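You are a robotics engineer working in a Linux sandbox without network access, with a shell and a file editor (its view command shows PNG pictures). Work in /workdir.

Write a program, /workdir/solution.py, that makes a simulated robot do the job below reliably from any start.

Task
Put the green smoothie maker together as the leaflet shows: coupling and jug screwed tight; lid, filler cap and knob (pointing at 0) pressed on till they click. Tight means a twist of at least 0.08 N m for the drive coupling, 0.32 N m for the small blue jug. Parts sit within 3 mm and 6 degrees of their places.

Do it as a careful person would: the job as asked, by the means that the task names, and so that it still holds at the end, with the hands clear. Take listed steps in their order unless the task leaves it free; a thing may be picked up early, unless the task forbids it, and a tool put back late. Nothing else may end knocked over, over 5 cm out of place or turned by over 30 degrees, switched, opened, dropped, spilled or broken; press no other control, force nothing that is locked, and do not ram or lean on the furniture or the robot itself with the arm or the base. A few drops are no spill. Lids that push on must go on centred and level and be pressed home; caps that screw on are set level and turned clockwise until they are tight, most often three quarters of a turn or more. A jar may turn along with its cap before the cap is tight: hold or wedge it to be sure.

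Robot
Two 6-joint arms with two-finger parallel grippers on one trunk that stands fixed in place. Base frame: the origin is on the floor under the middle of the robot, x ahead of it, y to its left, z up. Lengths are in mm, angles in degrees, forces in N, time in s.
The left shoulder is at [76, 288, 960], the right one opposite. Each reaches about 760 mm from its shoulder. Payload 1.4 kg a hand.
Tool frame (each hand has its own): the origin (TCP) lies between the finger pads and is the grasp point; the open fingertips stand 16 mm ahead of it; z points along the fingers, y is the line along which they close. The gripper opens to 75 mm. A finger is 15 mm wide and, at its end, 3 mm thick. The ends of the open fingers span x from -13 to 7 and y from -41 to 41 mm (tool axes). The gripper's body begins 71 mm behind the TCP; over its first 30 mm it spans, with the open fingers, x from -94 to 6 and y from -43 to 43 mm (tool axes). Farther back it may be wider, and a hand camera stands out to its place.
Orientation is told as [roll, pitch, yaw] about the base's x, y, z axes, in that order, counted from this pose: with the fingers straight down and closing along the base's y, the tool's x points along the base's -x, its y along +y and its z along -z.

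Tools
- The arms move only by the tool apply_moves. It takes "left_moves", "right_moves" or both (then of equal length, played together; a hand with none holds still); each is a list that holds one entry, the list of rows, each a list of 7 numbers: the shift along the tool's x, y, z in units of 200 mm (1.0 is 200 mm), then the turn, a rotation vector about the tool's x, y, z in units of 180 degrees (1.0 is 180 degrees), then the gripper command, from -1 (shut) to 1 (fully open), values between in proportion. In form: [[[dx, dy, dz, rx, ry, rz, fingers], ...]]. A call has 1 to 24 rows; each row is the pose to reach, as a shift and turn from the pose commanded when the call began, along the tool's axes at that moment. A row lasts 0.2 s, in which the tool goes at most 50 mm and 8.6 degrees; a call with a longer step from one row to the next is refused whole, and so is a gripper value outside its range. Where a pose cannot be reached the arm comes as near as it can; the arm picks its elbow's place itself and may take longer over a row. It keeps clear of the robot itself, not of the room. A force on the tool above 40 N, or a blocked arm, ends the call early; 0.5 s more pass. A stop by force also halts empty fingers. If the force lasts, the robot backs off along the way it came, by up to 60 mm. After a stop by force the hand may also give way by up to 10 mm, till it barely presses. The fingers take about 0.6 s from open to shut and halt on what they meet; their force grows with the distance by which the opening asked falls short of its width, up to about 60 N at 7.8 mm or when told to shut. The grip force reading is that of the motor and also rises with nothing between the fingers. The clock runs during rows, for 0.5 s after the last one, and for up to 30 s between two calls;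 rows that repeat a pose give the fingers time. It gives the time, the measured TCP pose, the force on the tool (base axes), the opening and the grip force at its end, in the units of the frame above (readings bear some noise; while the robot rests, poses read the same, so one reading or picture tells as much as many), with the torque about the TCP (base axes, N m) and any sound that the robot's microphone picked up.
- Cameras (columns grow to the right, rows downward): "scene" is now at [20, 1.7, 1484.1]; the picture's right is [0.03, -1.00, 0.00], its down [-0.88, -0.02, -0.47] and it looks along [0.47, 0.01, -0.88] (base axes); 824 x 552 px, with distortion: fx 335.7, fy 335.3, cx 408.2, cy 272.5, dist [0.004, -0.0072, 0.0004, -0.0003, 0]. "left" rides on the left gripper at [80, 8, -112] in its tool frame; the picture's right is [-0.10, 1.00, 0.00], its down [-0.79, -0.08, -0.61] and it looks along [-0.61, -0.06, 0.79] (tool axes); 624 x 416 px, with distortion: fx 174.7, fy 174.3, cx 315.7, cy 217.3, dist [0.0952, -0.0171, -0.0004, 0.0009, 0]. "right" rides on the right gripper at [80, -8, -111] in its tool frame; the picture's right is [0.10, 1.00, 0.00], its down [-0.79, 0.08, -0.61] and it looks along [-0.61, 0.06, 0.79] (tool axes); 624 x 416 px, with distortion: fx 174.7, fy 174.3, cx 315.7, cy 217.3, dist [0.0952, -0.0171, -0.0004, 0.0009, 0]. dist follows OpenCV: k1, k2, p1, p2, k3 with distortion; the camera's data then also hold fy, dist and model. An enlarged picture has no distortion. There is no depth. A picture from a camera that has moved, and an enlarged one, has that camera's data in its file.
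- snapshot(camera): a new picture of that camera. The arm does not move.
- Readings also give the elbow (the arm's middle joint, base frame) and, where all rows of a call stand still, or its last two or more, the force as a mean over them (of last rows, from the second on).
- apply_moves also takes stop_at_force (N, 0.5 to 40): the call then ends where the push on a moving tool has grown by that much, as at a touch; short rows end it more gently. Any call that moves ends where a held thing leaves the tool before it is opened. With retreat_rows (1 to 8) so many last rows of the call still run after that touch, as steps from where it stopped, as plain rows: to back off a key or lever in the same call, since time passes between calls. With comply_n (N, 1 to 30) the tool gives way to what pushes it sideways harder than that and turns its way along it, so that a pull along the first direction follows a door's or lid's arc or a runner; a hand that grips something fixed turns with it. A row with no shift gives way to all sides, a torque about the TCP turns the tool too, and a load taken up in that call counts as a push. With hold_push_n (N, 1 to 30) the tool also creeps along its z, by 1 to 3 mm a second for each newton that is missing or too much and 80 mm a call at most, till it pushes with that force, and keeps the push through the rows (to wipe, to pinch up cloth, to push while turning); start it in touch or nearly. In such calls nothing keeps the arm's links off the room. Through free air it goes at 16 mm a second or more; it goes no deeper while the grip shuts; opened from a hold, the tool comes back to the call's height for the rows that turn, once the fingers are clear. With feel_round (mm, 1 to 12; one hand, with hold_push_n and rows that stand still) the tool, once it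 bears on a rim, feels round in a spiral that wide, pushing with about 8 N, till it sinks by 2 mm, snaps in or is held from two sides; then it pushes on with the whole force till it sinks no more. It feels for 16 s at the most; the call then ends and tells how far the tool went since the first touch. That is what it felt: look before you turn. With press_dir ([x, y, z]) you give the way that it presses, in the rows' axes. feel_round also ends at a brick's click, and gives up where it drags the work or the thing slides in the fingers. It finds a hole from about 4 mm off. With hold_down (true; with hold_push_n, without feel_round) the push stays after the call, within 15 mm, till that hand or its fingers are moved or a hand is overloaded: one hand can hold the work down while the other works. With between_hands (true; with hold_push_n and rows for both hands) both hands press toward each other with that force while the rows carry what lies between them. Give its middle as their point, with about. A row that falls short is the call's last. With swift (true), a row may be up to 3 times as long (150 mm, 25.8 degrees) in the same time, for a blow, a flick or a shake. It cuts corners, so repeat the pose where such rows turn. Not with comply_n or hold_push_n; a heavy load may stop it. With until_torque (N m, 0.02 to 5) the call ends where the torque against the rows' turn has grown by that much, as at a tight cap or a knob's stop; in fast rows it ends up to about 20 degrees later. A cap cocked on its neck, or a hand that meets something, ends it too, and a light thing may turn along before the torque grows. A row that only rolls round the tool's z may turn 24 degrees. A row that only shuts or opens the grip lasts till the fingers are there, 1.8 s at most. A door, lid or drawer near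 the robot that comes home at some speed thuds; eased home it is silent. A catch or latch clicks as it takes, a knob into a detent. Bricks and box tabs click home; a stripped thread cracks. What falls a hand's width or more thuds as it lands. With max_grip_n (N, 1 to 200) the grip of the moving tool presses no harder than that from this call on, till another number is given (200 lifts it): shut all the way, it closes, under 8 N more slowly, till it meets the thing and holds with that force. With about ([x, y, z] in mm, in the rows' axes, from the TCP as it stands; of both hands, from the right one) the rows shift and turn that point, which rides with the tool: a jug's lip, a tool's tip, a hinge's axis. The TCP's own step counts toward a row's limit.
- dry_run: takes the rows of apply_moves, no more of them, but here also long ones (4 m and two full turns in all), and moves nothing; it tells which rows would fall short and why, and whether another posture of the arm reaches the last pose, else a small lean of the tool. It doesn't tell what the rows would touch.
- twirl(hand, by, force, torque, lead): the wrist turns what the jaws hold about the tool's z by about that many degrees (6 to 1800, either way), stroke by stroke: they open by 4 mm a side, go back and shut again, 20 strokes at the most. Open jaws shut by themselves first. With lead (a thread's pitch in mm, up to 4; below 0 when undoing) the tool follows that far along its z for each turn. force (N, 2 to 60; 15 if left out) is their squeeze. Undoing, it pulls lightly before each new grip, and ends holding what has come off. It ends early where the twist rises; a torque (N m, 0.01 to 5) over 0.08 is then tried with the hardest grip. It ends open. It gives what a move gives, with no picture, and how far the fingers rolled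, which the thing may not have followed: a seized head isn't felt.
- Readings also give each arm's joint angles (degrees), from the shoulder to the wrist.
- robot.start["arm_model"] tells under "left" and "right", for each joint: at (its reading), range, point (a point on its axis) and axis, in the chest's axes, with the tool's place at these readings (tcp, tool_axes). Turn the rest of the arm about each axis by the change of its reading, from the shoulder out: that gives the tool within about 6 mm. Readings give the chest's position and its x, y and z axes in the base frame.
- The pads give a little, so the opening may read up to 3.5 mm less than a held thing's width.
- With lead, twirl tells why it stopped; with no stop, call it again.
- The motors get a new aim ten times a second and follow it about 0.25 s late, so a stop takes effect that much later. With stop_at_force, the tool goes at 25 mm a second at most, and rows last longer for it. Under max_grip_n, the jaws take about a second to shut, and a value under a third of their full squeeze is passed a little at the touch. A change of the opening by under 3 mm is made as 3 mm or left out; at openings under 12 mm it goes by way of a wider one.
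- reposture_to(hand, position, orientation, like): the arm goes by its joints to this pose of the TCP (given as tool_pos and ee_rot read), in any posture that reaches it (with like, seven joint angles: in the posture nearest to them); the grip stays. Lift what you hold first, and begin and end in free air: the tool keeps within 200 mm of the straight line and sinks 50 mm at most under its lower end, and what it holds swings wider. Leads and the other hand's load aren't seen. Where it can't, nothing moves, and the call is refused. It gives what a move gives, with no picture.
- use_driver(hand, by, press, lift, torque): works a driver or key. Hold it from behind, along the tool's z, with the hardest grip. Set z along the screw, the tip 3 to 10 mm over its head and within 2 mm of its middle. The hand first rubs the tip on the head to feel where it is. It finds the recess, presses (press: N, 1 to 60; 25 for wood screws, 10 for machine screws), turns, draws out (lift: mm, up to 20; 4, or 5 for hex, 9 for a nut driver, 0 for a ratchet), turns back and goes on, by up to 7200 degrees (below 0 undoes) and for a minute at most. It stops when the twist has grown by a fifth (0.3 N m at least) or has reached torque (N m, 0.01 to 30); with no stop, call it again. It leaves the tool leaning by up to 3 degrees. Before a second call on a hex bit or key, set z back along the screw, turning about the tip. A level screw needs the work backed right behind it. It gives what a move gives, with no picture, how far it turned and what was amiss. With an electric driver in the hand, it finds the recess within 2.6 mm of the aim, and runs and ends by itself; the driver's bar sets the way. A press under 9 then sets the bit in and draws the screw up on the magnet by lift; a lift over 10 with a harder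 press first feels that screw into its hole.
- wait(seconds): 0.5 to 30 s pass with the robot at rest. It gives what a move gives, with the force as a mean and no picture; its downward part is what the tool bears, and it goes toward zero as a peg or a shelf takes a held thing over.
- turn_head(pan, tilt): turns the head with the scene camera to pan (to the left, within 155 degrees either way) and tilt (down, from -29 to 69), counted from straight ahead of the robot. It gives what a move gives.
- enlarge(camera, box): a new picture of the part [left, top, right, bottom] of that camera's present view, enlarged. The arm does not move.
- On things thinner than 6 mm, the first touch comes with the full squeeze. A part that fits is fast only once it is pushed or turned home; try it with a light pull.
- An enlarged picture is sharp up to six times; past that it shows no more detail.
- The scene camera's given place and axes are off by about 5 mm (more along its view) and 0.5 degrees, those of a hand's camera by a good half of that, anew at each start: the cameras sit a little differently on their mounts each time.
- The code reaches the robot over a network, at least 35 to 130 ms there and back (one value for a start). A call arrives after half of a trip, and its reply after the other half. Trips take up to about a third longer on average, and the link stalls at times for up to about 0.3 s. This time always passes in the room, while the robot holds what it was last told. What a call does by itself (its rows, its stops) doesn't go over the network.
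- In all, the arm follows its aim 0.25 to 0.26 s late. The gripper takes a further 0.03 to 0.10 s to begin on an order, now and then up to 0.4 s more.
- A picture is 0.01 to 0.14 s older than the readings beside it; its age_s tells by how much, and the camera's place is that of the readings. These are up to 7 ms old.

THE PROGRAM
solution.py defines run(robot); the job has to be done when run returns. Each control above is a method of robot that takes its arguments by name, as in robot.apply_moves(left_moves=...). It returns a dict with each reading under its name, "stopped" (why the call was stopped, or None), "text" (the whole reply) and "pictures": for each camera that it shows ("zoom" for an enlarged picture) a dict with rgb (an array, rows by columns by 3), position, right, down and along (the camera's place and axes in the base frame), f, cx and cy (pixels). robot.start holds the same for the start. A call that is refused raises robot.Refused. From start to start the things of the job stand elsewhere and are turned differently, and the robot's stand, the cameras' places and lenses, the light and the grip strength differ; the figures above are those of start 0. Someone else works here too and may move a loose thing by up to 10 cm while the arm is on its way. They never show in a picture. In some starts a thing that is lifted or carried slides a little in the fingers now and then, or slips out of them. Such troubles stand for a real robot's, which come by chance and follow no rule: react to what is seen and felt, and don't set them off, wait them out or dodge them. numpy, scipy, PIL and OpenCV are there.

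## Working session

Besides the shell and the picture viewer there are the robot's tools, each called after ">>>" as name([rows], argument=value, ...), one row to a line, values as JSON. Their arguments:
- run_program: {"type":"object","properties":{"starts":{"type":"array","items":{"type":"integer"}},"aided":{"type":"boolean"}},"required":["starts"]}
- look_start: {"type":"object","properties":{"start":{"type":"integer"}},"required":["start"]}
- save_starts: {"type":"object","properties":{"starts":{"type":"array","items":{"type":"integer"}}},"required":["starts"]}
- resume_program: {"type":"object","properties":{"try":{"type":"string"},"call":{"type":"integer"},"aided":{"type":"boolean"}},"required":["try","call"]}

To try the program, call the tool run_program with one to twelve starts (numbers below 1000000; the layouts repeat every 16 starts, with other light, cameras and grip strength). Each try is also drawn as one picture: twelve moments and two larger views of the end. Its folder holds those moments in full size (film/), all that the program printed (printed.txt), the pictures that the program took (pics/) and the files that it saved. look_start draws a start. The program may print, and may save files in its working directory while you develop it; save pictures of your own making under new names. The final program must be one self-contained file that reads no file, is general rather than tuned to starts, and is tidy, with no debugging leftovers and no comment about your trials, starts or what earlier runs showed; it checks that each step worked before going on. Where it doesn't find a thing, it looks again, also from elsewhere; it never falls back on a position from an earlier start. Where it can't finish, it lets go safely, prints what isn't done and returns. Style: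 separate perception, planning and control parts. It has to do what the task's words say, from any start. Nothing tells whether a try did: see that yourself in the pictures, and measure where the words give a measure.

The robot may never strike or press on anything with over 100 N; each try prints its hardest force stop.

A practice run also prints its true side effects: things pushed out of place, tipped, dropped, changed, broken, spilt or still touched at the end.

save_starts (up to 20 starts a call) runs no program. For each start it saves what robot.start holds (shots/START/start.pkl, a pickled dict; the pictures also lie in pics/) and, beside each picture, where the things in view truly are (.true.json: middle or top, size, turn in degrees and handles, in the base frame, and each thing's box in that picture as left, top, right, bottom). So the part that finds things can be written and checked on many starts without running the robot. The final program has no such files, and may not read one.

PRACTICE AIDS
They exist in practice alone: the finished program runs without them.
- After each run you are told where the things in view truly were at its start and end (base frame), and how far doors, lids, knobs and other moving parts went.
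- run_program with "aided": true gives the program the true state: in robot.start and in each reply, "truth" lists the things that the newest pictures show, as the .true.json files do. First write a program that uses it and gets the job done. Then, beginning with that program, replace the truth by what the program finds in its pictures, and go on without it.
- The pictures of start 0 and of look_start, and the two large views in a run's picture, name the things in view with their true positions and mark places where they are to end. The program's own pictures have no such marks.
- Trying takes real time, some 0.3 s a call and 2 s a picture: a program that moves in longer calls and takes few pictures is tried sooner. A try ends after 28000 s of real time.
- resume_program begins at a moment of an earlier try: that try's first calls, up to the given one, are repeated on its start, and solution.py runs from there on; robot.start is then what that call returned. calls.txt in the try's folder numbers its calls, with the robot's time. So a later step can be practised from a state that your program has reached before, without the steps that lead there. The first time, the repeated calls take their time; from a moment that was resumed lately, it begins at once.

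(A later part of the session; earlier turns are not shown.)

```bash
cd /workdir && cat src/f_kin.py src/b_models.py src/b_parts.py src/c_fit.py
```

```text
# =============================================================================
# Geometry of the arms
# =============================================================================

JOINT_LOW = np.array([-140.0, -88, 28, -88, -88, -118])
JOINT_HIGH = np.array([140.0, 118, 175, 88, 88, 118])
UPPER_ARM, FOREARM, FOREARM_BEND = 264.0, np.hypot(245, 60), np.arctan2(60, 245)
WRIST, HAND, TCP_OFFSET = 74.0, 166.3, 44.0


def tool_axes(yaw, lean):
    """The tool with its closing line level, leaning so that the fingers point toward yaw."""
    return rot_z(yaw) @ rot([0, -lean, 0]) @ TOOL_DOWN


class Linkage:
    """One arm's joints: swing, shoulder, elbow, wrist pitch, wrist yaw and roll."""

    def __init__(self, side):
        self.root = np.array([60.0, 300.0 * side, 960.0])

    def chain(self, joints):
        """The tool's pose, and a point and the axis of each joint."""
        swing, shoulder, elbow, pitch, yaw, roll = np.radians(joints)
        out = np.array([np.cos(swing), np.sin(swing), 0])
        side = np.array([-np.sin(swing), np.cos(swing), 0])
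        fore = shoulder + elbow - FOREARM_BEND
        dip = shoulder + elbow + pitch - np.pi / 2
        ahead = np.cos(dip) * out - np.sin(dip) * UP
        under = -np.sin(dip) * out - np.cos(dip) * UP
        at_shoulder = self.root + 20 * out
        at_elbow = at_shoulder + UPPER_ARM * (np.sin(shoulder) * out + np.cos(shoulder) * UP)
        at_pitch = at_elbow + FOREARM * (np.sin(fore) * out + np.cos(fore) * UP)
        at_yaw = at_pitch + WRIST * ahead
        z = np.cos(yaw) * ahead + np.sin(yaw) * side
        level = np.cos(yaw) * side - np.sin(yaw) * ahead
        x, y = np.cos(roll) * under + np.sin(roll) * level, np.cos(roll) * level - np.sin(roll) * under
        pose = Pose(at_yaw + HAND * z + TCP_OFFSET * x, np.array([x, y, z]).T)
        points = np.array([self.root, at_shoulder, at_elbow, at_pitch, at_yaw, at_yaw])
        return pose, points, np.array([UP, side, side, side, -under, z])

    def forward(self, joints):
        return self.chain(joints)[0]

    def jacobian(self, joints, point):
        """Shift of a point in the hand (mm) and turn of the hand, for a radian of each joint."""
        _, points, axes = self.chain(joints)
        return np.vstack([np.cross(axes, point - points).T, axes.T])

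    def inverse(self, pose, least_elbow=0.0):
        """The joint angles for a pose; out of reach, the arm is stretched toward it as far as the elbow may."""
        x, z = pose.R[:, 0], pose.R[:, 2]
        wrist = pose.p - HAND * z - TCP_OFFSET * x - self.root
        swing = np.arctan2(wrist[1], wrist[0])
        out = np.array([np.cos(swing), np.sin(swing), 0])
        side = np.array([-np.sin(swing), np.cos(swing), 0])
        yaw = np.arcsin(np.clip(z @ side, -1, 1))
        dip = np.arctan2(-z[2], z @ out)
        r, h = wrist @ out - 20 - WRIST * np.cos(dip), wrist[2] + WRIST * np.sin(dip)
        bend = np.arccos(np.clip((r * r + h * h - UPPER_ARM ** 2 - FOREARM ** 2) / (2 * UPPER_ARM * FOREARM), -1, 1))
        bend = max(bend, np.radians(least_elbow) - FOREARM_BEND)
        shoulder = np.arctan2(r, h) - np.arctan2(FOREARM * np.sin(bend), UPPER_ARM + FOREARM * np.cos(bend))
        elbow = bend + FOREARM_BEND
        ahead = np.cos(dip) * out - np.sin(dip) * UP
        under = -np.sin(dip) * out - np.cos(dip) * UP
        roll = np.arctan2(x @ (np.cos(yaw) * side - np.sin(yaw) * ahead), x @ under)
        return np.degrees([swing, shoulder, elbow, dip - shoulder - elbow + np.pi / 2, yaw, roll])

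# =============================================================================
# Part models. A part's frame has its origin in the middle of its underside.
# =============================================================================


def box_edges(low, high):
    corners = [np.where([i, j, k], high, low) for i in (0, 1) for j in (0, 1) for k in (0, 1)]
    return [(a, b) for n, a in enumerate(corners) for b in corners[n + 1:] if np.count_nonzero(a != b) == 1]


def fillet(r, z, size):
    """Profile points of a rounded upper outer edge."""
    return [(r - size + size * np.cos(a), z - size + size * np.sin(a)) for a in np.radians([0, 30, 60, 90])]


def rounded_edges(low, high, radius):
    """The edges of a box with rounded edges, as rods that show only toward the outside."""
    middle = np.add(low, high) / 2
    return [(a, b, radius, np.sign(np.round((a + b) / 2 - middle, 3)))
            for a, b in box_edges(np.add(low, radius), np.subtract(high, radius))]


def stroke(points, width):
    """Both borders of a painted line."""
    points = np.array(points, float)
    sides = width / 2 * unit(np.cross(np.diff(points, axis=0), UP))
    return [(a + k * s, b + k * s) for a, b, s in zip(points, points[1:], sides) for k in (-1, 1)]


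class Shape:
    """A solid of revolution with boxes and round rods, and the lines that a picture shows of it.

    The profile runs counter-clockwise in the (r, z) plane; a third entry marks an edge that
    shows even where it is no outline. Outlines are used between the heights in `outline`.
    """

    CELL = 0.25

    def __init__(self, profile, boxes=(), cuts=(), rods=(), lines=(), outline=(-1, 999), clear=False, spacing=2.0):
        self.profile = np.array([p[:2] for p in profile], float)
        self.rods = [(np.array(a, float), np.array(b, float), r, unit(rest[0]) if rest else None) for a, b, r, *rest in rods]
        self.sharp = [len(p) > 2 for p in profile]
        self.boxes = [np.array(b, float) for b in boxes]
        self.cuts = [np.array(b, float) for b in cuts]
        self.lines = [np.array(line, float) for line in lines]
        self.outline, self.clear, self.spacing = outline, clear, spacing
        self.radius, self.height = self.profile.max(axis=0)
        step = np.roll(self.profile, -1, axis=0) - self.profile
        self.normals = unit(step[:, ::-1] * [1, -1])
        section = np.zeros((int(self.height / self.CELL) + 20, int(self.radius / self.CELL) + 10), np.uint8)
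        mirrored = np.where(self.profile[:, :1] > 0, self.profile, self.profile - [2, 0])
        cv2.fillPoly(section, [np.round(mirrored / self.CELL + [0, 9]).astype(np.int32)], 1)
        self.distance = self.CELL * (cv2.distanceTransform(1 - section, cv2.DIST_L2, 3) - cv2.distanceTransform(section, cv2.DIST_L2, 3))

    @staticmethod
    def _in_box(points, box, grow):
        return np.all((points > box[0] - grow) & (points < box[1] + grow), axis=-1)

    def contains(self, points, grow):
        rows, cols = self.distance.shape
        r = np.clip(np.hypot(points[..., 0], points[..., 1]) / self.CELL, 0, cols - 1).astype(int)
        z = np.clip(points[..., 2] / self.CELL + 9.5, 0, rows - 1).astype(int)
        inside = (self.distance[z, r] < grow) & (not self.clear)
        for box in self.cuts:
            inside &= ~self._in_box(points, box, -grow)
        for box in self.boxes:
            inside |= self._in_box(points, box, grow)
        return inside

    def _rims(self, eye):
        for i, (r, z) in enumerate(self.profile):
            if r < 1 or not self.outline[0] <= z <= self.outline[1]:
                continue
            a = np.linspace(0, 2 * np.pi, max(16, int(2 * np.pi * r / self.spacing)), endpoint=False)
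            out = np.stack([np.cos(a), np.sin(a), 0 * a], axis=1)
            points = r * out + z * UP
            facing = [np.sum((n[0] * out + n[1] * UP) * (eye - points), axis=1) > 0
                      for n in (self.normals[i - 1], self.normals[i])]
            keep = facing[0] != facing[1]
            if self.sharp[i]:
                keep |= facing[0] | self.clear
            for box in self.cuts:
                keep &= ~self._in_box(points, box, 1.0)
            yield points[keep], np.cross(UP, out[keep])

    def _flanks(self, eye):
        for (r0, z0), (r1, z1), (nr, nz) in zip(self.profile, np.roll(self.profile, -1, axis=0), self.normals):
            if nr < 0.2 or z0 < self.outline[0] or z1 > self.outline[1]:
                continue
            cosine = (nr * r0 - nz * (eye[2] - z0)) / (nr * np.hypot(eye[0], eye[1]) + 1e-9)
            if abs(cosine) < 1:
                for side in (-1, 1):
                    out = heading(bearing(eye) + side * np.degrees(np.arccos(cosine)))
                    yield r0 * out + z0 * UP, r1 * out + z1 * UP

    def _rod_sides(self, eye):
        for a, b, radius, outward in self.rods:
            across = unit(np.cross(b - a, eye - a))
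            for side in (across, -across):
                if outward is None or side @ outward > 0.7:
                    yield a + radius * side, b + radius * side

    def edges(self, eye, marks=False):
        """Points and tangents of the edges that may show from the eye; with marks, those that tell the yaw."""
        parts = [np.zeros((2, 0, 3))] if marks else list(self._rims(eye))
        for a, b in [*(() if marks else self._flanks(eye)), *self._rod_sides(eye), *self.lines]:
            count = int(round(np.linalg.norm(b - a) / self.spacing))
            share = (np.arange(count)[:, None] + 0.5) / max(count, 1)
            parts.append((a + share * (b - a), np.tile(unit(b - a), (count, 1))))
        return np.vstack([p for p, _ in parts]), np.vstack([t for _, t in parts])


class Stack:
    """Several shapes at fixed poses, taken as one."""

    def __init__(self, members):
        self.members = members
        self.radius = max(shape.radius for shape, _ in members)
        self.height = max(shape.height + pose.p[2] for shape, pose in members)

    def contains(self, points, grow):
        return np.any([shape.contains(pose.inv @ points, grow) for shape, pose in self.members], axis=0)

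    def edges(self, eye, marks=False):
        found = [(pose, *shape.edges(pose.inv @ eye, marks)) for shape, pose in self.members]
        return np.vstack([pose @ p for pose, p, _ in found]), np.vstack([t @ pose.R.T for pose, _, t in found])


class Fingers:
    """The gripper as a solid in the tool's frame; it hides what lies behind it."""

    def __init__(self, opening):
        self.half = opening / 2

    def contains(self, points, grow):
        x, y, z = points[..., 0], np.abs(points[..., 1]), points[..., 2]
        back = 16 - z
        finger = (back > -2) & (back < 90) & (x < 9) & (x > -5 - 0.9 * back)
        finger &= (y > self.half - grow / 2) & (y < self.half + 5 + 0.42 * back)
        return finger | ((z < -68) & (z > -220) & (x < 9) & (x > -97) & (y < 48))


def finger_outlines(opening):
    """The edges of both fingertips as the hand's camera sees them, in the tool's frame."""
    outline = np.array([(7, 19, -38), (7, 7.6, -10.85), (7, 2.9, 16), (7, 0, 16), (-4.7, 0, 16), (-24.1, 0, -8)])
    sides = [(outline + [0, opening / 2, 0]) * [1, side, 1] for side in (-1, 1)]
    return Shape([(0, 0), (0.5, 0), (0, 0.5)], lines=[line for side in sides for line in zip(side, side[1:])], spacing=1.0)


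TABLE, TRAY = 740.0, 744.0
COLLAR_FLOOR, COLLAR_TOP, COLLAR_IN, COLLAR_OUT, SLOT = 92.75, 104.0, 36.0, 45.0, 7.75
SHAFT = np.array([94.0, 0.0, 34.5])
FOOT_FLOOR = 19.4
DIGITS = (
    [[(0, 5.1), (-1.7, 4.6), (-2.8, 3.3), (-3.35, 1.2), (-3.35, -1.2), (-2.8, -3.3), (-1.7, -4.6), (0, -5.1), (1.7, -4.6),
      (2.8, -3.3), (3.35, -1.2), (3.35, 1.2), (2.8, 3.3), (1.7, 4.6)],
     [(0, 3.6), (-1.1, 3), (-1.5, 1.2), (-1.5, -1.2), (-1.1, -3), (0, -3.6), (1.1, -3), (1.5, -1.2), (1.5, 1.2), (1.1, 3)]],
    [[(1, 5.05), (-0.8, 5.05), (-3.3, 3.4), (-3.3, 1.9), (-0.85, 3.4), (-0.85, -3.55), (-3.35, -3.55), (-3.35, -5.05),
      (3.35, -5.05), (3.35, -3.55), (1, -3.55)]],
    [[(2, 4.7), (0, 5.1), (-2.2, 4.4), (-3.3, 2.4), (-1.5, 2.2), (-0.9, 3.3), (0.3, 3.6), (1.3, 3.1), (1.5, 2), (0.8, 0.8),
      (-2.9, -2.9), (-3.45, -3.8), (-3.45, -5.05), (3.45, -5.05), (3.45, -3.55), (-1.3, -3.55), (2.3, -0.1), (3.2, 1.4), (3.2, 3.2)]],
    [[(0, 5.05), (-2.3, 4.3), (-3.3, 2.5), (-1.5, 2.3), (-0.6, 3.5), (1, 3.3), (1.4, 1.8), (0.5, 0.9), (-1, 0.8), (-1, -0.7),
      (1.1, -1), (1.7, -2.2), (1, -3.3), (-0.8, -3.3), (-1.7, -2.1), (-3.5, -2.3), (-2.3, -4.4), (0, -5.05), (2.3, -4.5),
      (3.5, -2.9), (3.3, -1.2), (1.6, 0.1), (3, 1.2), (3.3, 3), (2.2, 4.5)]])


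def base_shape():
    """The motor base: x points from the collar to the panel, the slots and the "0" lie along y."""
    lines = []
    for end in (-1, 1):
        for side in (-SLOT, SLOT):
            a, b = (np.array([side, end * np.sqrt(r * r - SLOT * SLOT), COLLAR_TOP]) for r in (COLLAR_IN, COLLAR_OUT))
            down = (COLLAR_FLOOR - COLLAR_TOP) * UP
            lines += [(a, b), (a, a + down), (b, b + down)]
    for number, outlines in enumerate(DIGITS):
        middle = SHAFT + [-0.5, -0.25, 0] + 26.2 * heading(45 * number - 90)
        for outline in outlines:
            points = [middle + [-v, u, 0] for u, v in outline]
            lines += zip(points, points[1:] + points[:1])
    rods = [rod for rod in rounded_edges((50, -44.15, 2.8), (135, 44.15, SHAFT[2]), 6.2) if rod[3][0] >= 0]
    rods += [(SHAFT, SHAFT + 7.5 * UP, 3), (COLLAR_FLOOR * UP, (COLLAR_FLOOR + 6.3) * UP, 3)]
    profile = [(0, 4), (63, 4), (61, 40), (51, COLLAR_FLOOR - 3), (48, COLLAR_FLOOR), (COLLAR_OUT, COLLAR_FLOOR, 1),
               (COLLAR_OUT, COLLAR_TOP, 1), (COLLAR_IN, COLLAR_TOP, 1), (COLLAR_IN, COLLAR_FLOOR, 1), (0, COLLAR_FLOOR)]
    return Shape(profile, boxes=[[(40, -42.5, 4.5), (133.4, 42.5, 33)]], rods=rods, lines=lines, spacing=1.8,
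                 cuts=[[(-SLOT, -50, COLLAR_FLOOR), (SLOT, 50, COLLAR_TOP + 2)]], outline=(COLLAR_FLOOR - 0.1, 999))


LUGS = [[(33, -6.5, 0.4), (45.25, 6.5, 10.1)], [(-45.25, -6.5, 0.4), (-33, 6.5, 10.1)]]
HANDLE = [((57, 0, 131.5), (78, 0, 129.7), 7), ((91.2, 0, 118), (87.2, 0, 74), 7), ((78, 0, 64.8), (52, 0, 55.3), 7)]
JUG_WALL = Shape([(26, 0), (30, 0), (30, 10), (42.4, 29.5), (55, 127), (55, 144), (54.9, 146), (40.4, 29.5), (26, 9)],
                 rods=HANDLE, clear=True, spacing=3, outline=(-1, 145))
JUG_BEAD = Shape([(54 + 1.3 * np.cos(a), 148.5 + 1.3 * np.sin(a)) for a in np.radians(range(-165, 180, 30))], spacing=2.5)
SHAPES = {
    "base": base_shape(),
    "knob": Shape([(0, 0.2), (15.95, 0.2), *fillet(15.95, 18, 3.25), (0, 18)], lines=stroke([(3, 0, 18.3), (15, 0, 18.3)], 3),
                  spacing=1.2),
    "coupling": Shape([(3.7, 0.3), (14.67, 0.3), (14.67, 9.3, 1), (3.7, 9.3, 1)], spacing=1.2),
    "foot": Shape([(0, 0.4), (34.87, 0.4), (34.87, 31.5, 1), (31.9, 31.5), (30.65, 30.2, 1), (30.65, FOOT_FLOOR, 1), (0, FOOT_FLOOR)],
                  boxes=LUGS, lines=[edge for lug in LUGS for edge in box_edges(*lug)]),
    "ring": Shape([(23, 0.55), (29.5, 0.55), (29.5, 3.45, 1), (23, 3.45, 1)], spacing=1.5),
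    "jug": Stack([(JUG_WALL, Pose()), (JUG_BEAD, Pose())]),
    "lid": Shape([(0, 0), (49.5, 0), (49.5, 10.5), (58, 10.5), (58, 15, 1), (26, 15), (26, 30, 1), (20, 30, 1), (18, 28),
                  (18, 10), (0, 10)], spacing=2.5),
    "cap": Shape([(0, 0), (16.5, 0), (16.5, 7.5), (22, 7.5), *fillet(22, 28, 4.5), (0, 28)], spacing=1.5),
}
MARKED = ("base", "knob", "foot", "jug")


class Seat:
    """Where a part ends on its host, and how far above that it first meets the host.

    While it goes in, the camera watches a thing, in the spheres (x, y, z, radius) given after its name. A part with a period fits only at
    turns that are multiples of it; one with a tip goes in leaning by that angle, far side first.
    """

    def __init__(self, host, pose, entry, watch, period=0, tip=0):
        self.host, self.pose, self.entry, self.watch, self.period, self.tip = host, pose, entry, watch, period, tip


COLLAR = ("base", (0, 0, 100, 52))
SEATS = {
    "knob": Seat("base", upright(SHAFT, -90), 8.3, ("base", (104, 0, 36, 48)), period=360),
    "coupling": Seat("base", upright((COLLAR_FLOOR - 0.5) * UP), 7.8, COLLAR),
    "foot": Seat("base", upright((COLLAR_FLOOR - 0.5) * UP, 90), 11.75, COLLAR, period=180),
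    "ring": Seat("foot", upright(FOOT_FLOOR * UP), 12.2, COLLAR, tip=10),
    "jug": Seat("foot", upright((FOOT_FLOOR + 3.6) * UP), 8.6, COLLAR),
    "lid": Seat("jug", upright(139.5 * UP), 10.5, ("jug",)),
    "cap": Seat("lid", upright(22.5 * UP), 7.5, ("lid",)),
}

# =============================================================================
# Perception: pictures and model fitting
# =============================================================================


def camera_pose(picture):
    axes = np.array([picture["right"], picture["down"], picture["along"]]).T
    return Pose(picture["position"], Rotation.from_matrix(axes).as_matrix())


class View:
    """A picture without distortion and the pose of the camera that took it."""

    def __init__(self, picture, pose=None):
        self.f = float(picture["f"])
        self.centre = np.array([picture["cx"], picture["cy"]], float)
        self.rgb = np.ascontiguousarray(picture["rgb"])
        if picture.get("dist") is not None:
            lens = np.array([[self.f, 0, self.centre[0]], [0, picture["fy"], self.centre[1]], [0, 0, 1]])
            ideal = np.array([[self.f, 0, self.centre[0]], [0, self.f, self.centre[1]], [0, 0, 1]])
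            self.rgb = cv2.undistort(self.rgb, lens, np.array(picture["dist"], float), None, ideal)
        self.pose = pose or camera_pose(picture)
        self.size = np.array(self.rgb.shape[1::-1])
        self._tone = None
        self._grain = {}

    def project(self, points):
        q = self.pose.inv @ points
        return q[..., :2] / np.maximum(q[..., 2:], 1e-3) * self.f + self.centre

    def ray(self, pixels):
        flat = (np.asarray(pixels, float) - self.centre) / self.f
        return unit(np.concatenate([flat, np.ones(flat.shape[:-1] + (1,))], axis=-1) @ self.pose.R.T)

    def on_level(self, pixels, z):
        ray = self.ray(pixels)
        return self.pose.p + ray * (z - self.pose.p[2]) / np.minimum(ray[..., 2:], -1e-3)

    def scale(self, point):
        """Pixels per millimetre at a point."""
        return self.f / max((self.pose.inv @ point)[2], 10.0)

    def shows(self, pixels, border=2):
        return np.all((pixels > border) & (pixels < self.size - 1 - border), axis=-1)

    @property
    def tone(self):
        """Brightness and two colour differences, on a scale that evens out the exposure."""
        if self._tone is None:
            level = np.log(cv2.GaussianBlur(self.rgb.astype(np.float32), (0, 0), 0.9) + 25)
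            mix = np.array([[0.3, 0.5, 0.2], [1.0, -1.0, 0.0], [0.4, 0.4, -0.8]], np.float32)
            self._tone = level @ mix.T
        return self._tone

    def grain(self, shrink):
        """The direction of the edges as a double-angle field, in a picture so many times smaller."""
        if shrink not in self._grain:
            tone = cv2.GaussianBlur(self.tone, (0, 0), 0.5 * shrink)[::shrink, ::shrink]
            gx, gy = (cv2.Sobel(tone, cv2.CV_32F, *d) / 8 for d in ((1, 0), (0, 1)))
            power = (gx * gx + gy * gy).sum(axis=2) + 0.012 ** 2
            field = np.dstack([(gx * gx - gy * gy).sum(axis=2), (2 * gx * gy).sum(axis=2)]) / power[..., None]
            self._grain[shrink] = cv2.GaussianBlur(field, (0, 0), 0.7)
        return self._grain[shrink]


def sample(image, pixels):
    flat = np.asarray(pixels, np.float32).reshape(len(pixels), -1, 2)
    values = cv2.remap(image, flat, None, cv2.INTER_LINEAR, borderMode=cv2.BORDER_REPLICATE)
    return values.reshape(np.shape(pixels)[:-1] + image.shape[2:])


def hidden(points, eye, solids, grow):
    """Which points are hidden from the eye by any of the (solid, pose) pairs, grown by so many mm."""
    steps = np.concatenate([np.arange(1.0, 20), np.arange(20, 130, 2.5)])
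    path = points[:, None] + unit(eye - points)[:, None] * steps[:, None]
    covered = np.zeros(len(points), bool)
    for solid, pose in solids:
        covered |= solid.contains(pose.inv @ path, grow).any(axis=1)
    return covered


def visible_edges(view, shape, pose, others=(), marks=False):
    points, tangents = shape.edges(pose.inv @ view.pose.p, marks)
    near = view.shows(view.project(pose @ points), -100)
    points, tangents = points[near], tangents[near]
    keep = ~(hidden(pose @ points, view.pose.p, [(shape, pose)], -0.6) | hidden(pose @ points, view.pose.p, others, 0.6))
    return points[keep], tangents[keep]


def edge_pixels(view, pose, points, tangents):
    pixels = view.project(pose @ points)
    along = unit(view.project(pose @ (points + 0.1 * tangents)) - pixels)
    return pixels, along[:, ::-1] * [1, -1]


def double_angle(normals):
    return np.stack([normals[:, 0] ** 2 - normals[:, 1] ** 2, 2 * normals[:, 0] * normals[:, 1]], axis=1)


def best_yaw(view, shape, pose, turns, others, doubt=0.1):
    """The pose turned about its axis by that one of turns which fits the shape's marks best; wide turns meet doubt."""
    shrink = int(np.clip(round(0.5 * view.scale(pose.p)), 1, 4))
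    scores = []
    for turn in turns:
        turned = pose @ upright((0, 0, 0), turn)
        pixels, normals = edge_pixels(view, turned, *visible_edges(view, shape, turned, others, marks=True))
        agreement = np.sum(sample(view.grain(shrink), pixels / shrink) * double_angle(normals), axis=1) if len(pixels) else []
        scores.append(np.sum(agreement * view.shows(pixels)) / (len(pixels) + 10) - doubt * (abs(turn) > 15))
    return pose @ upright((0, 0, 0), turns[np.argmax(scores)])


def pointer_yaw(view, pose):
    """The knob's pose, turned to where its top is reddest."""
    turns = np.arange(0, 360, 2)
    spokes = circle(1.0, len(turns))[:, None] * np.arange(5.0, 15)[:, None] + SHAPES["knob"].height * UP
    redness = gaussian_filter1d(sample(view.tone, view.project(pose @ spokes))[..., 1].mean(axis=1), 3, mode="wrap")
    return pose @ upright((0, 0, 0), turns[redness.argmax()] * (redness.max() > np.median(redness) + 0.08))


def match_template(view, pixels, normals, reach, shrink):
    """The best shift (pixels, within reach) of a set of edges over the picture, and its score."""
    field = view.grain(shrink)
    span = int(np.ceil(reach / shrink))
    cells = np.round(pixels / shrink).astype(int)
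    low, high = cells.min(axis=0), cells.max(axis=0)
    template = np.zeros((high[1] - low[1] + 1, high[0] - low[0] + 1, 2), np.float32)
    np.add.at(template, (cells[:, 1] - low[1], cells[:, 0] - low[0]), double_angle(normals) / len(pixels))
    size = tuple(int(v) for v in high - low + 1 + 2 * span)
    move = np.float32([[1, 0, span - low[0]], [0, 1, span - low[1]]])
    scores = cv2.matchTemplate(cv2.warpAffine(field, move, size), template, cv2.TM_CCORR)
    _, best, _, where = cv2.minMaxLoc(scores)
    return (np.array(where) - span) * shrink, best


def search(view, shape, guesses, reach, others=(), level=False):
    """Slides each guessed pose over the picture by up to reach mm; gives (score, pose), best first.

    With level, the pose keeps its height; otherwise it keeps its distance from the camera.
    """
    found = []
    for pose in guesses:
        points, tangents = visible_edges(view, shape, pose, others)
        if len(points) < 12:
            continue
        middle = pose @ points.mean(axis=0)
        scale = view.scale(middle)
        pixels, normals = edge_pixels(view, pose, points, tangents)
        shrink = int(np.clip(round(scale * max(0.7, shape.radius / 45)), 1, 6))
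        shift, score = match_template(view, pixels, normals, min(reach * scale, 400), shrink)
        pixel = view.project(middle) + shift
        if level:
            moved = view.on_level(pixel, middle[2])
        else:
            ray = view.ray(pixel)
            moved = view.pose.p + ray * (view.f / scale) / (ray @ view.pose.R[:, 2])
        found.append((score, pose.shifted(moved - middle)))
    return sorted(found, key=lambda item: -item[0])


def nearest_edges(view, pixels, normals, spread):
    """For each model edge: the offset (pixels) to the likeliest picture edge, and its weight."""
    reach = int(np.ceil(2.5 * spread)) + 2
    offsets = np.arange(-reach, reach + 1.0)
    along = normals[:, ::-1] * [-1, 1]
    grid = (pixels[:, None, None] + offsets[:, None, None] * normals[:, None, None]
            + np.array([-2.0, 0.0, 2.0])[:, None] * along[:, None, None])
    profile = sample(view.tone, grid).mean(axis=2)
    slope = np.linalg.norm(profile[:, 2:] - profile[:, :-2], axis=2) / 2
    plain = slope * np.exp(profile[:, 1:-1, 0])
    left, middle, right = plain[:, :-2], plain[:, 1:-1], plain[:, 2:]
    position = offsets[2:-2] + np.clip(0.5 * (left - right) / np.minimum(left - 2 * middle + right, -1e-9), -0.5, 0.5)
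    slope = slope[:, 1:-1]
    strength = np.where((middle >= left) & (middle > right), slope ** 2 / (slope ** 2 + 0.02 ** 2), 0)
    merit = strength * slope ** 0.3 * np.exp(-0.5 * (position / (1.5 * spread)) ** 2)
    rows, best = np.arange(len(pixels)), merit.argmax(axis=1)
    return position[rows, best], strength[rows, best] * view.shows(pixels, 3)


class Fit:
    """A fitted pose, the share of the model's edges that the picture bears out, and its information."""

    def __init__(self, pose, quality, count, information):
        self.pose, self.quality, self.count, self.information = pose, quality, count, information


def refine(view, shape, pose, others=(), prior=None, slack=(20, 20, 20, 4, 4, 10), start=1.5):
    """Fits a pose to the picture's edges, starting within about `start` mm of them.

    The pose is drawn toward the prior with the given slack (mm and degrees, in the prior's axes).
    """
    prior = prior or pose
    axes = np.kron(np.eye(2), prior.R)
    stiffness = axes @ np.diag(1 / np.array(slack, float) ** 2) @ axes.T
    scale = view.scale(pose.p)
    floor = max(0.8, 0.2 * scale)
    information = np.zeros((6, 6))
    for turn, spread in enumerate(np.geomspace(max(start * scale, 1.5 * floor), floor, 9)):
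        if turn % 3 == 0:
            points, tangents = visible_edges(view, shape, pose, others)
        if len(points) < 12:
            return Fit(pose, 0.0, 0, information)
        pixels, normals = edge_pixels(view, pose, points, tangents)
        offset, strength = nearest_edges(view, pixels, normals, min(spread, 25))
        local = view.pose.inv @ (pose @ points)
        depth = np.maximum(local[:, 2:], 10)
        toward = np.hstack([normals, -np.sum(normals * local[:, :2] / depth, axis=1, keepdims=True)])
        toward = (view.f / depth * toward) @ view.pose.R.T
        jacobian = np.hstack([toward, np.radians(np.cross(points @ pose.R.T, toward))])
        away = np.concatenate([pose.p - prior.p, rot_vector(pose.R @ prior.R.T)])
        step = np.zeros(6)
        for _ in range(3):
            weight = strength / (1 + ((offset - jacobian @ step) / spread) ** 2) ** 2 / (3 * spread) ** 2
            information = jacobian.T @ (weight[:, None] * jacobian)
            step = np.linalg.solve(information + stiffness, jacobian.T @ (weight * offset) - stiffness @ away)
        pose = Pose(pose.p + step[:3], rot(step[3:]) @ pose.R)
    inside = view.shows(pixels, 3)
    close = np.abs(offset - jacobian @ step) < 1.6 * floor
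    quality = np.sum(close * np.minimum(1, 2.5 * strength)) / max(inside.sum(), 0.6 * len(inside))
    return Fit(pose, quality, int(inside.sum()), information)
```

```bash
cd /workdir && cat src/d_calib.py; cat t28.py t37.py ed.py
```

```text
def settle_fit(view, shape, pose, others, slack, sweep):
    """Refines a rough pose, trying the yaws within sweep on the way."""
    rough = refine(view, shape, pose, others, slack=slack, start=1.5 + shape.radius / 25).pose
    if sweep:
        turns = np.arange(-sweep, sweep + 1, 1.5 if sweep < 20 else 3)
        rough = pointer_yaw(view, rough) if shape is SHAPES["knob"] else best_yaw(view, shape, rough, turns, others)
        pose = pose @ upright((0, 0, 0), wrap(rough.yaw - pose.yaw))
    return refine(view, shape, rough, others, prior=pose, slack=slack, start=1.2)


def locate(view, shape, guesses, reach, others=(), slack=(20, 20, 2, 1, 1, 15), level=True, sweep=0, enough=0.85):
    """The best fit that a search round the guessed poses leads to."""
    best = Fit(guesses[0], 0.0, 0, np.zeros((6, 6)))
    for _, pose in search(view, shape, guesses, reach, others, level)[:4]:
        best = max(best, settle_fit(view, shape, pose, others, slack, sweep), key=lambda fit: fit.quality)
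        if best.quality > enough:
            break
    return best


def variants(view, pose, middle, depth, tilt, yaw=0):
    """The pose, nearer and farther along the line of sight, tipped to and from the camera, and turned."""
    point = pose @ middle
    ahead = unit(point - view.pose.p)
    return [pose.turned(a * unit(np.cross(ahead, UP)) + b * UP, point).shifted(d * ahead)
            for d in np.linspace(-depth, depth, 1 + 2 * int(np.ceil(depth / 10))) for a in sorted({-tilt, 0, tilt}) for b in sorted({-yaw, 0, yaw})]


# =============================================================================
# Perception: where a hand and its camera truly are
# =============================================================================


class Calibration:
    """An arm's joint offsets and camera mount, from what its camera saw of its fingers and of the base.

    The values are six joint offsets, a turn of the mount and a rise of the whole arm.
    """

    PRIOR = np.array([1.5] * 3 + [3.0] * 3 + [0.3] * 3 + [2.0])
    LANDMARK_PRIOR = np.array([25.0, 25.0, 8.0])
    NOISE = np.array([0.6] * 3 + [0.25] * 3)

    def __init__(self, side, mount):
        self.side, self.mount = side, mount
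        self.values = np.zeros(10)
        self.linkage = Linkage(side)
        self.middle = self.linkage.inverse(Pose([420, 260 * side, 850], tool_axes(0, 0)))
        self.sightings = []
        self.landmarks = []

    @property
    def offsets(self):
        return self.values[:6]

    def _linkage(self, values):
        """The true linkage: in the middle of its reach the offsets turn the tool but hardly shift it."""
        linkage = Linkage(self.side)
        linkage.root += linkage.forward(self.middle).p - linkage.forward(self.middle + values[:6]).p + values[9] * UP
        return linkage

    def _camera(self, joints, linkage, values):
        return linkage.forward(joints + values[:6]) @ Pose(R=rot(values[6:9])) @ self.mount

    def tool(self, joints):
        return self.linkage.forward(joints + self.offsets)

    def camera(self, joints):
        return self._camera(joints, self.linkage, self.values)

    def fit_mount(self, view, opening):
        """Corrects the camera's place on the hand by the fingertips; tells whether they were clear to see."""
        tool = view.pose @ self.mount.inv
        fit = locate(view, finger_outlines(opening), variants(view, tool, (0, 0, 0), 6, 0), 14,
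                     slack=(5, 5, 5, 0.3, 0.3, 0.3), level=False)
        if fit.quality > 0.85:
            self.mount = fit.pose.inv @ view.pose
        return fit.quality > 0.85

    def add_landmark(self, expected):
        """Begins a series of sightings of the base, which stands near that pose."""
        self.landmarks.append([upright([*expected.p[:2], TABLE], expected.yaw), np.zeros(3)])

    def landmark(self, index=-1, shift=None):
        expected, known = self.landmarks[index]
        x, y, yaw = known if shift is None else shift
        return upright(expected.p + [x, y, 0], expected.yaw + yaw)

    def note(self, view, fit):
        """Adds a sighting of the last landmark; the one that then fits worst is dropped if it is far off."""
        spread = np.linalg.inv(fit.information + 1e-4 * np.eye(6)) + np.diag(self.NOISE ** 2)
        self.sightings.append((len(self.landmarks) - 1, view.joints, view.pose.inv @ fit.pose,
                               np.linalg.inv(np.linalg.cholesky(spread))))
        misfits = self._solve()
        if len(misfits) > 2 and misfits.max() > 4.5:
            del self.sightings[misfits.argmax()]
            self._solve()

    def _solve(self):
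        def residuals(values):
            shifts, linkage = values[10:].reshape(-1, 3), self._linkage(values)
            parts = [values[:10] / self.PRIOR, (shifts / self.LANDMARK_PRIOR).ravel()]
            for index, joints, seen, whiten in self.sightings:
                pose, place = self._camera(joints, linkage, values) @ seen, self.landmark(index, shifts[index])
                misfit = whiten @ np.concatenate([pose.p - place.p, rot_vector(pose.R @ place.R.T)])
                parts.append(misfit / (1 + misfit @ misfit / 9) ** 0.25)
            return np.concatenate(parts)

        start = np.concatenate([self.values] + [shift for _, shift in self.landmarks])
        result = least_squares(residuals, start, ftol=1e-4)
        self.values = result.x[:10]
        self.linkage = self._linkage(self.values)
        for landmark, shift in zip(self.landmarks, result.x[10:].reshape(-1, 3)):
            landmark[1] = shift
        misfits = np.linalg.norm(result.fun[len(start):].reshape(-1, 6), axis=1)
        log('cal', self.values, fp(self.landmark()), misfits)  # dev
        return misfits


# =============================================================================
# Perception: keeping track of the things
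# =============================================================================


class Trouble(Exception):
    """A step did not go as planned."""


def extent(name):
    """Spheres (x, y, z, radius) that hold what is to be seen of a thing."""
    shape = SHAPES[name]
    special = {"base": [(0, 0, 98, 55), (96, 0, 25, 58)], "foot": [(0, 0, 14, 47)],
               "jug": [(0, 0, 135, 62), (0, 0, 20, 46), (85, 0, 100, 35)]}
    return special.get(name, [(0, 0, shape.height / 2, 1.15 * shape.radius)])


class Scene:
    """Where the things stand, which of them are mounted on the base, and where one sits in a hand."""

    SURE = 0.62

    def __init__(self):
        self.things = {"table": Pose(), "mounting plate": Pose()}
        self.mounted = ["base"]
        self.held = {}
        self.places = []
        self.worktop = None

    def around(self, *leaving_out):
        return {name: pose for name, pose in self.things.items() if name not in leaving_out and name not in self.held}

    def seat(self, name, turn=0.0):
        return self.things[SEATS[name].host] @ SEATS[name].pose @ upright((0, 0, 0), turn)

    def shape(self, name, whole):
        """A thing's shape; the whole base takes in what is mounted on it."""
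        if name != "base" or not whole or len(self.mounted) == 1:
            return SHAPES[name]
        return Stack([(SHAPES[other], self.things[name].inv @ self.things[other]) for other in self.mounted])

    def update(self, name, pose):
        """Notes a thing's pose; what is mounted moves along."""
        old = self.things.get(name)
        if name in self.mounted and old:
            change = pose @ old.inv if name == "base" else Pose(pose.p - old.p)
            self.things.update({other: change @ self.things[other] for other in self.mounted})
        self.things[name] = pose

    def dropped(self, name, pose):
        """Notes that a part has left the fingers at that pose: it lies below, on its host or on the worktop."""
        seat = self.seat(name)
        over_host = np.linalg.norm((pose.p - seat.p)[:2]) < 25 and pose.p[2] > seat.p[2] - 5
        self.things[name] = upright([*pose.p[:2], min(seat.p[2] + 4, pose.p[2]) if over_host else level_of(name)], pose.yaw)

    def screens(self, arm, name):
        """What may hide a thing from a hand's camera."""
        near = [(SHAPES[other], pose) for other, pose in self.around(name).items()
                if other in SHAPES and other != "jug" and np.linalg.norm((pose.p - arm.pose.p)[:2]) < 170]
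        held = [(SHAPES[other], arm.pose @ pose) for other, pose in self.held.items() if other != name]
        return [(Fingers(arm.width + 2 * (arm.opening == 0)), arm.pose), *near, *held]

    def expected(self, arm, name):
        return arm.pose @ self.held[name] if name in self.held else self.things[name]

    def sight(self, arm, name, *spheres, reach=8.0, tilt=1.5):
        """Fits a thing in the hand's picture, within reach (mm) and tilt of where it is thought to be."""
        shape, spheres = SHAPES[name], np.array(spheres or extent(name), float)
        view = arm.look(self.expected(arm, name) @ spheres[:, :3], spheres[:, 3] + reach)
        guess, others = self.expected(arm, name), self.screens(arm, name)
        slack = (4 + reach / 2,) * 3 + (tilt, tilt, 8)
        sweep = {"base": (0, 15), "knob": (15, 15), "foot": (15, 90), "jug": (15, 180)}.get(name, (0, 0))[reach > 22]

        def merit(fit):
            return fit.quality - 0.08 * np.linalg.norm((fit.pose.p - guess.p) * [1, 1, 2]) / max(reach, 10)

        guesses = variants(view, guess, spheres[0, :3], min(reach, 20), 4 * (tilt > 2) * max(1, tilt / 5), 8 * (sweep > 0))
        if tilt > 2 and name == "jug":
            guesses += [guess.turned(4 * heading(a), guess @ spheres[0, :3]) for a in range(0, 360, 60)]
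        fit = settle_fit(view, shape, guess, others, slack, sweep)
        for tries, span, level in (([guess], reach, name not in self.held and tilt < 5), (guesses, reach + 8, False)):
            if merit(fit) < (0.83 if reach > 8 or tries is not guesses else 0.7):
                fit = max(fit, locate(view, shape, tries, span, others, slack, level, sweep), key=merit)
        show(view, [(shape, fit.pose)], '%s %.2f' % (name, fit.quality), others)  # dev
        log('held' if name in self.held else 'look', name, fp(fit.pose), 'q %.2f' % fit.quality, fit.count, 'moved', fit.pose.p - guess.p, 'true', arm.robot.tinfo(name))  # dev
        return view, fit

    def inspect(self, arm, name, *spheres, reach=8.0, tilt=1.5):
        """Finds a thing anew, standing or in the hand, and gives its pose; a doubtful sighting is taken again."""
        _, fit = self.sight(arm, name, *spheres, reach=reach, tilt=tilt)
        if fit.quality < self.SURE or fit.pose.gap(self.expected(arm, name))[0] > reach:
            arm.rest()
            _, fit = self.sight(arm, name, *spheres, reach=reach + 6, tilt=2 * tilt)
        if fit.quality < self.SURE:
            raise Trouble(f"the {name} is not where it was")
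        if name in self.held:
            self.held[name] = arm.pose.inv @ fit.pose
        else:
            self.update(name, fit.pose)
        return fit.pose
from dv import *
import json,glob,time
log=lambda *a:None
def layout(s):
    tr={}
    for f in glob.glob(f'shots/{s}/pics/*.true.json'):
        for t in json.load(open(f))['things']: tr[t['name']]=t
    tr=list(tr.values()); S=Scene()
    for n in SHAPES:
        P=true_pose(tr,n)
        if P is not None: S.things[n]=P
    return S,tr
if __name__=='__main__':
  np.set_printoptions(precision=2,suppress=True,linewidth=200)
  S,tr=layout(15); print({k:v.p for k,v in S.things.items()})
  for n in ('knob','coupling','foot','ring'): S.things[n]=S.seat(n); S.mounted.append(n)
  P=Planner(Calibration(-1,Pose()))
  a=P.table('jug',S.things['jug'],S.around()); b=P.table('jug',S.seat('jug'),S.around('jug'),rise=25)
  for k in a:
    if k[0]>=40: print(k,'%.2f %.2f'%(a[k].max(),b[k].max()), YAWS[a[k]>0][[0,-1]] if (a[k]>0).any() else '', YAWS[b[k]>0][[0,-1]] if (b[k]>0).any() else '')
  for lean in (50,60,70,80):
    for side in (-1,1):
      for yaw in (-10,10,30):
        p=GRIPS['jug'].pose(S.things['jug'],yaw,lean,side); print(lean,side,yaw,P.linkage.inverse(p).round(0), '%.0f'%clearance(placed(hand_spheres(24,-1,9),[p]),S.around())[0])
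from t28 import *
import sys
def scene_of(s):
    d=f'runs/021_start{96+s}' ; f=sorted(glob.glob(d+'/pics/*_zoom.png'))[0]; v=View(load(f))
    S,_=layout(s)
    for l in open(d+'/log.txt'):
        if l.startswith('find base'):
            import re; p=np.array([float(x) for x in re.findall(r'\[(.*?)\]',l)[1].split()]); break
    ray=p-v.pose.p
    v.pose=v.pose.shifted(S.things['base'].p-p)
    S.places=[P.p for n,P in S.things.items() if n in SHAPES]; S.worktop=Worktop(v,S.things['base']); return S,v
if __name__=='__main__':
  ims=[]
  for s in range(12):
    S,v=scene_of(s); t=time.time(); w=handier_way(S); b=S.things['base']
    print(s,b.p[:2],w if w is None else (b.p+w)[:2],'%.1fs'%(time.time()-t), 'right %.0f'%np.linalg.norm((b.p+(0 if w is None else w)-Linkage(-1).root)[:2]),'left %.0f'%np.linalg.norm((b.p+(0 if w is None else w)-Linkage(1).root)[:2]))
    im=v.rgb[...,::-1].copy(); W=WORKTOP[::1,::1].reshape(-1,3)-4*UP; W=W[np.linalg.norm(W-b.p,axis=1)<260]
    for u in v.project(W[~S.worktop.bare(W)]).astype(int): cv2.circle(im,tuple(u),0,(255,0,255),-1)
    for u in v.project(free_spots('knob',S)).astype(int): cv2.circle(im,tuple(u),1,(0,255,255),-1)
    if w is not None:
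        for u in v.project(b.shifted(w)@np.vstack([circle(63,40),[(135,y,0) for y in range(-44,45,4)]])).astype(int): cv2.circle(im,tuple(u),1,(255,0,0),-1)
    u=v.project(b.p).astype(int); ims.append(np.pad(im,((200,200),(300,300),(0,0)))[u[1]+80:u[1]+380,u[0]+70:u[0]+490])
  cv2.imwrite('/tmp/m.png',np.vstack([np.hstack(ims[i:i+4]) for i in range(0,12,4)]))
def sub(f,a,b,n=1):
    f=f if '/' in f else '/workdir/src/'+f+'.py'
    s=open(f).read(); assert s.count(a)>=1,(f,a); assert n==0 or s.count(a)==1,('ambiguous',f,a); open(f,'w').write(s.replace(a,b))
def cut(f,a,b,new):
    "replace from the line starting with a up to (not including) b"
    f='/workdir/src/'+f+'.py'; s=open(f).read(); i=s.index(a); j=s.index(b,i+len(a)) if b else len(s); open(f,'w').write(s[:i]+new+s[j:])
```

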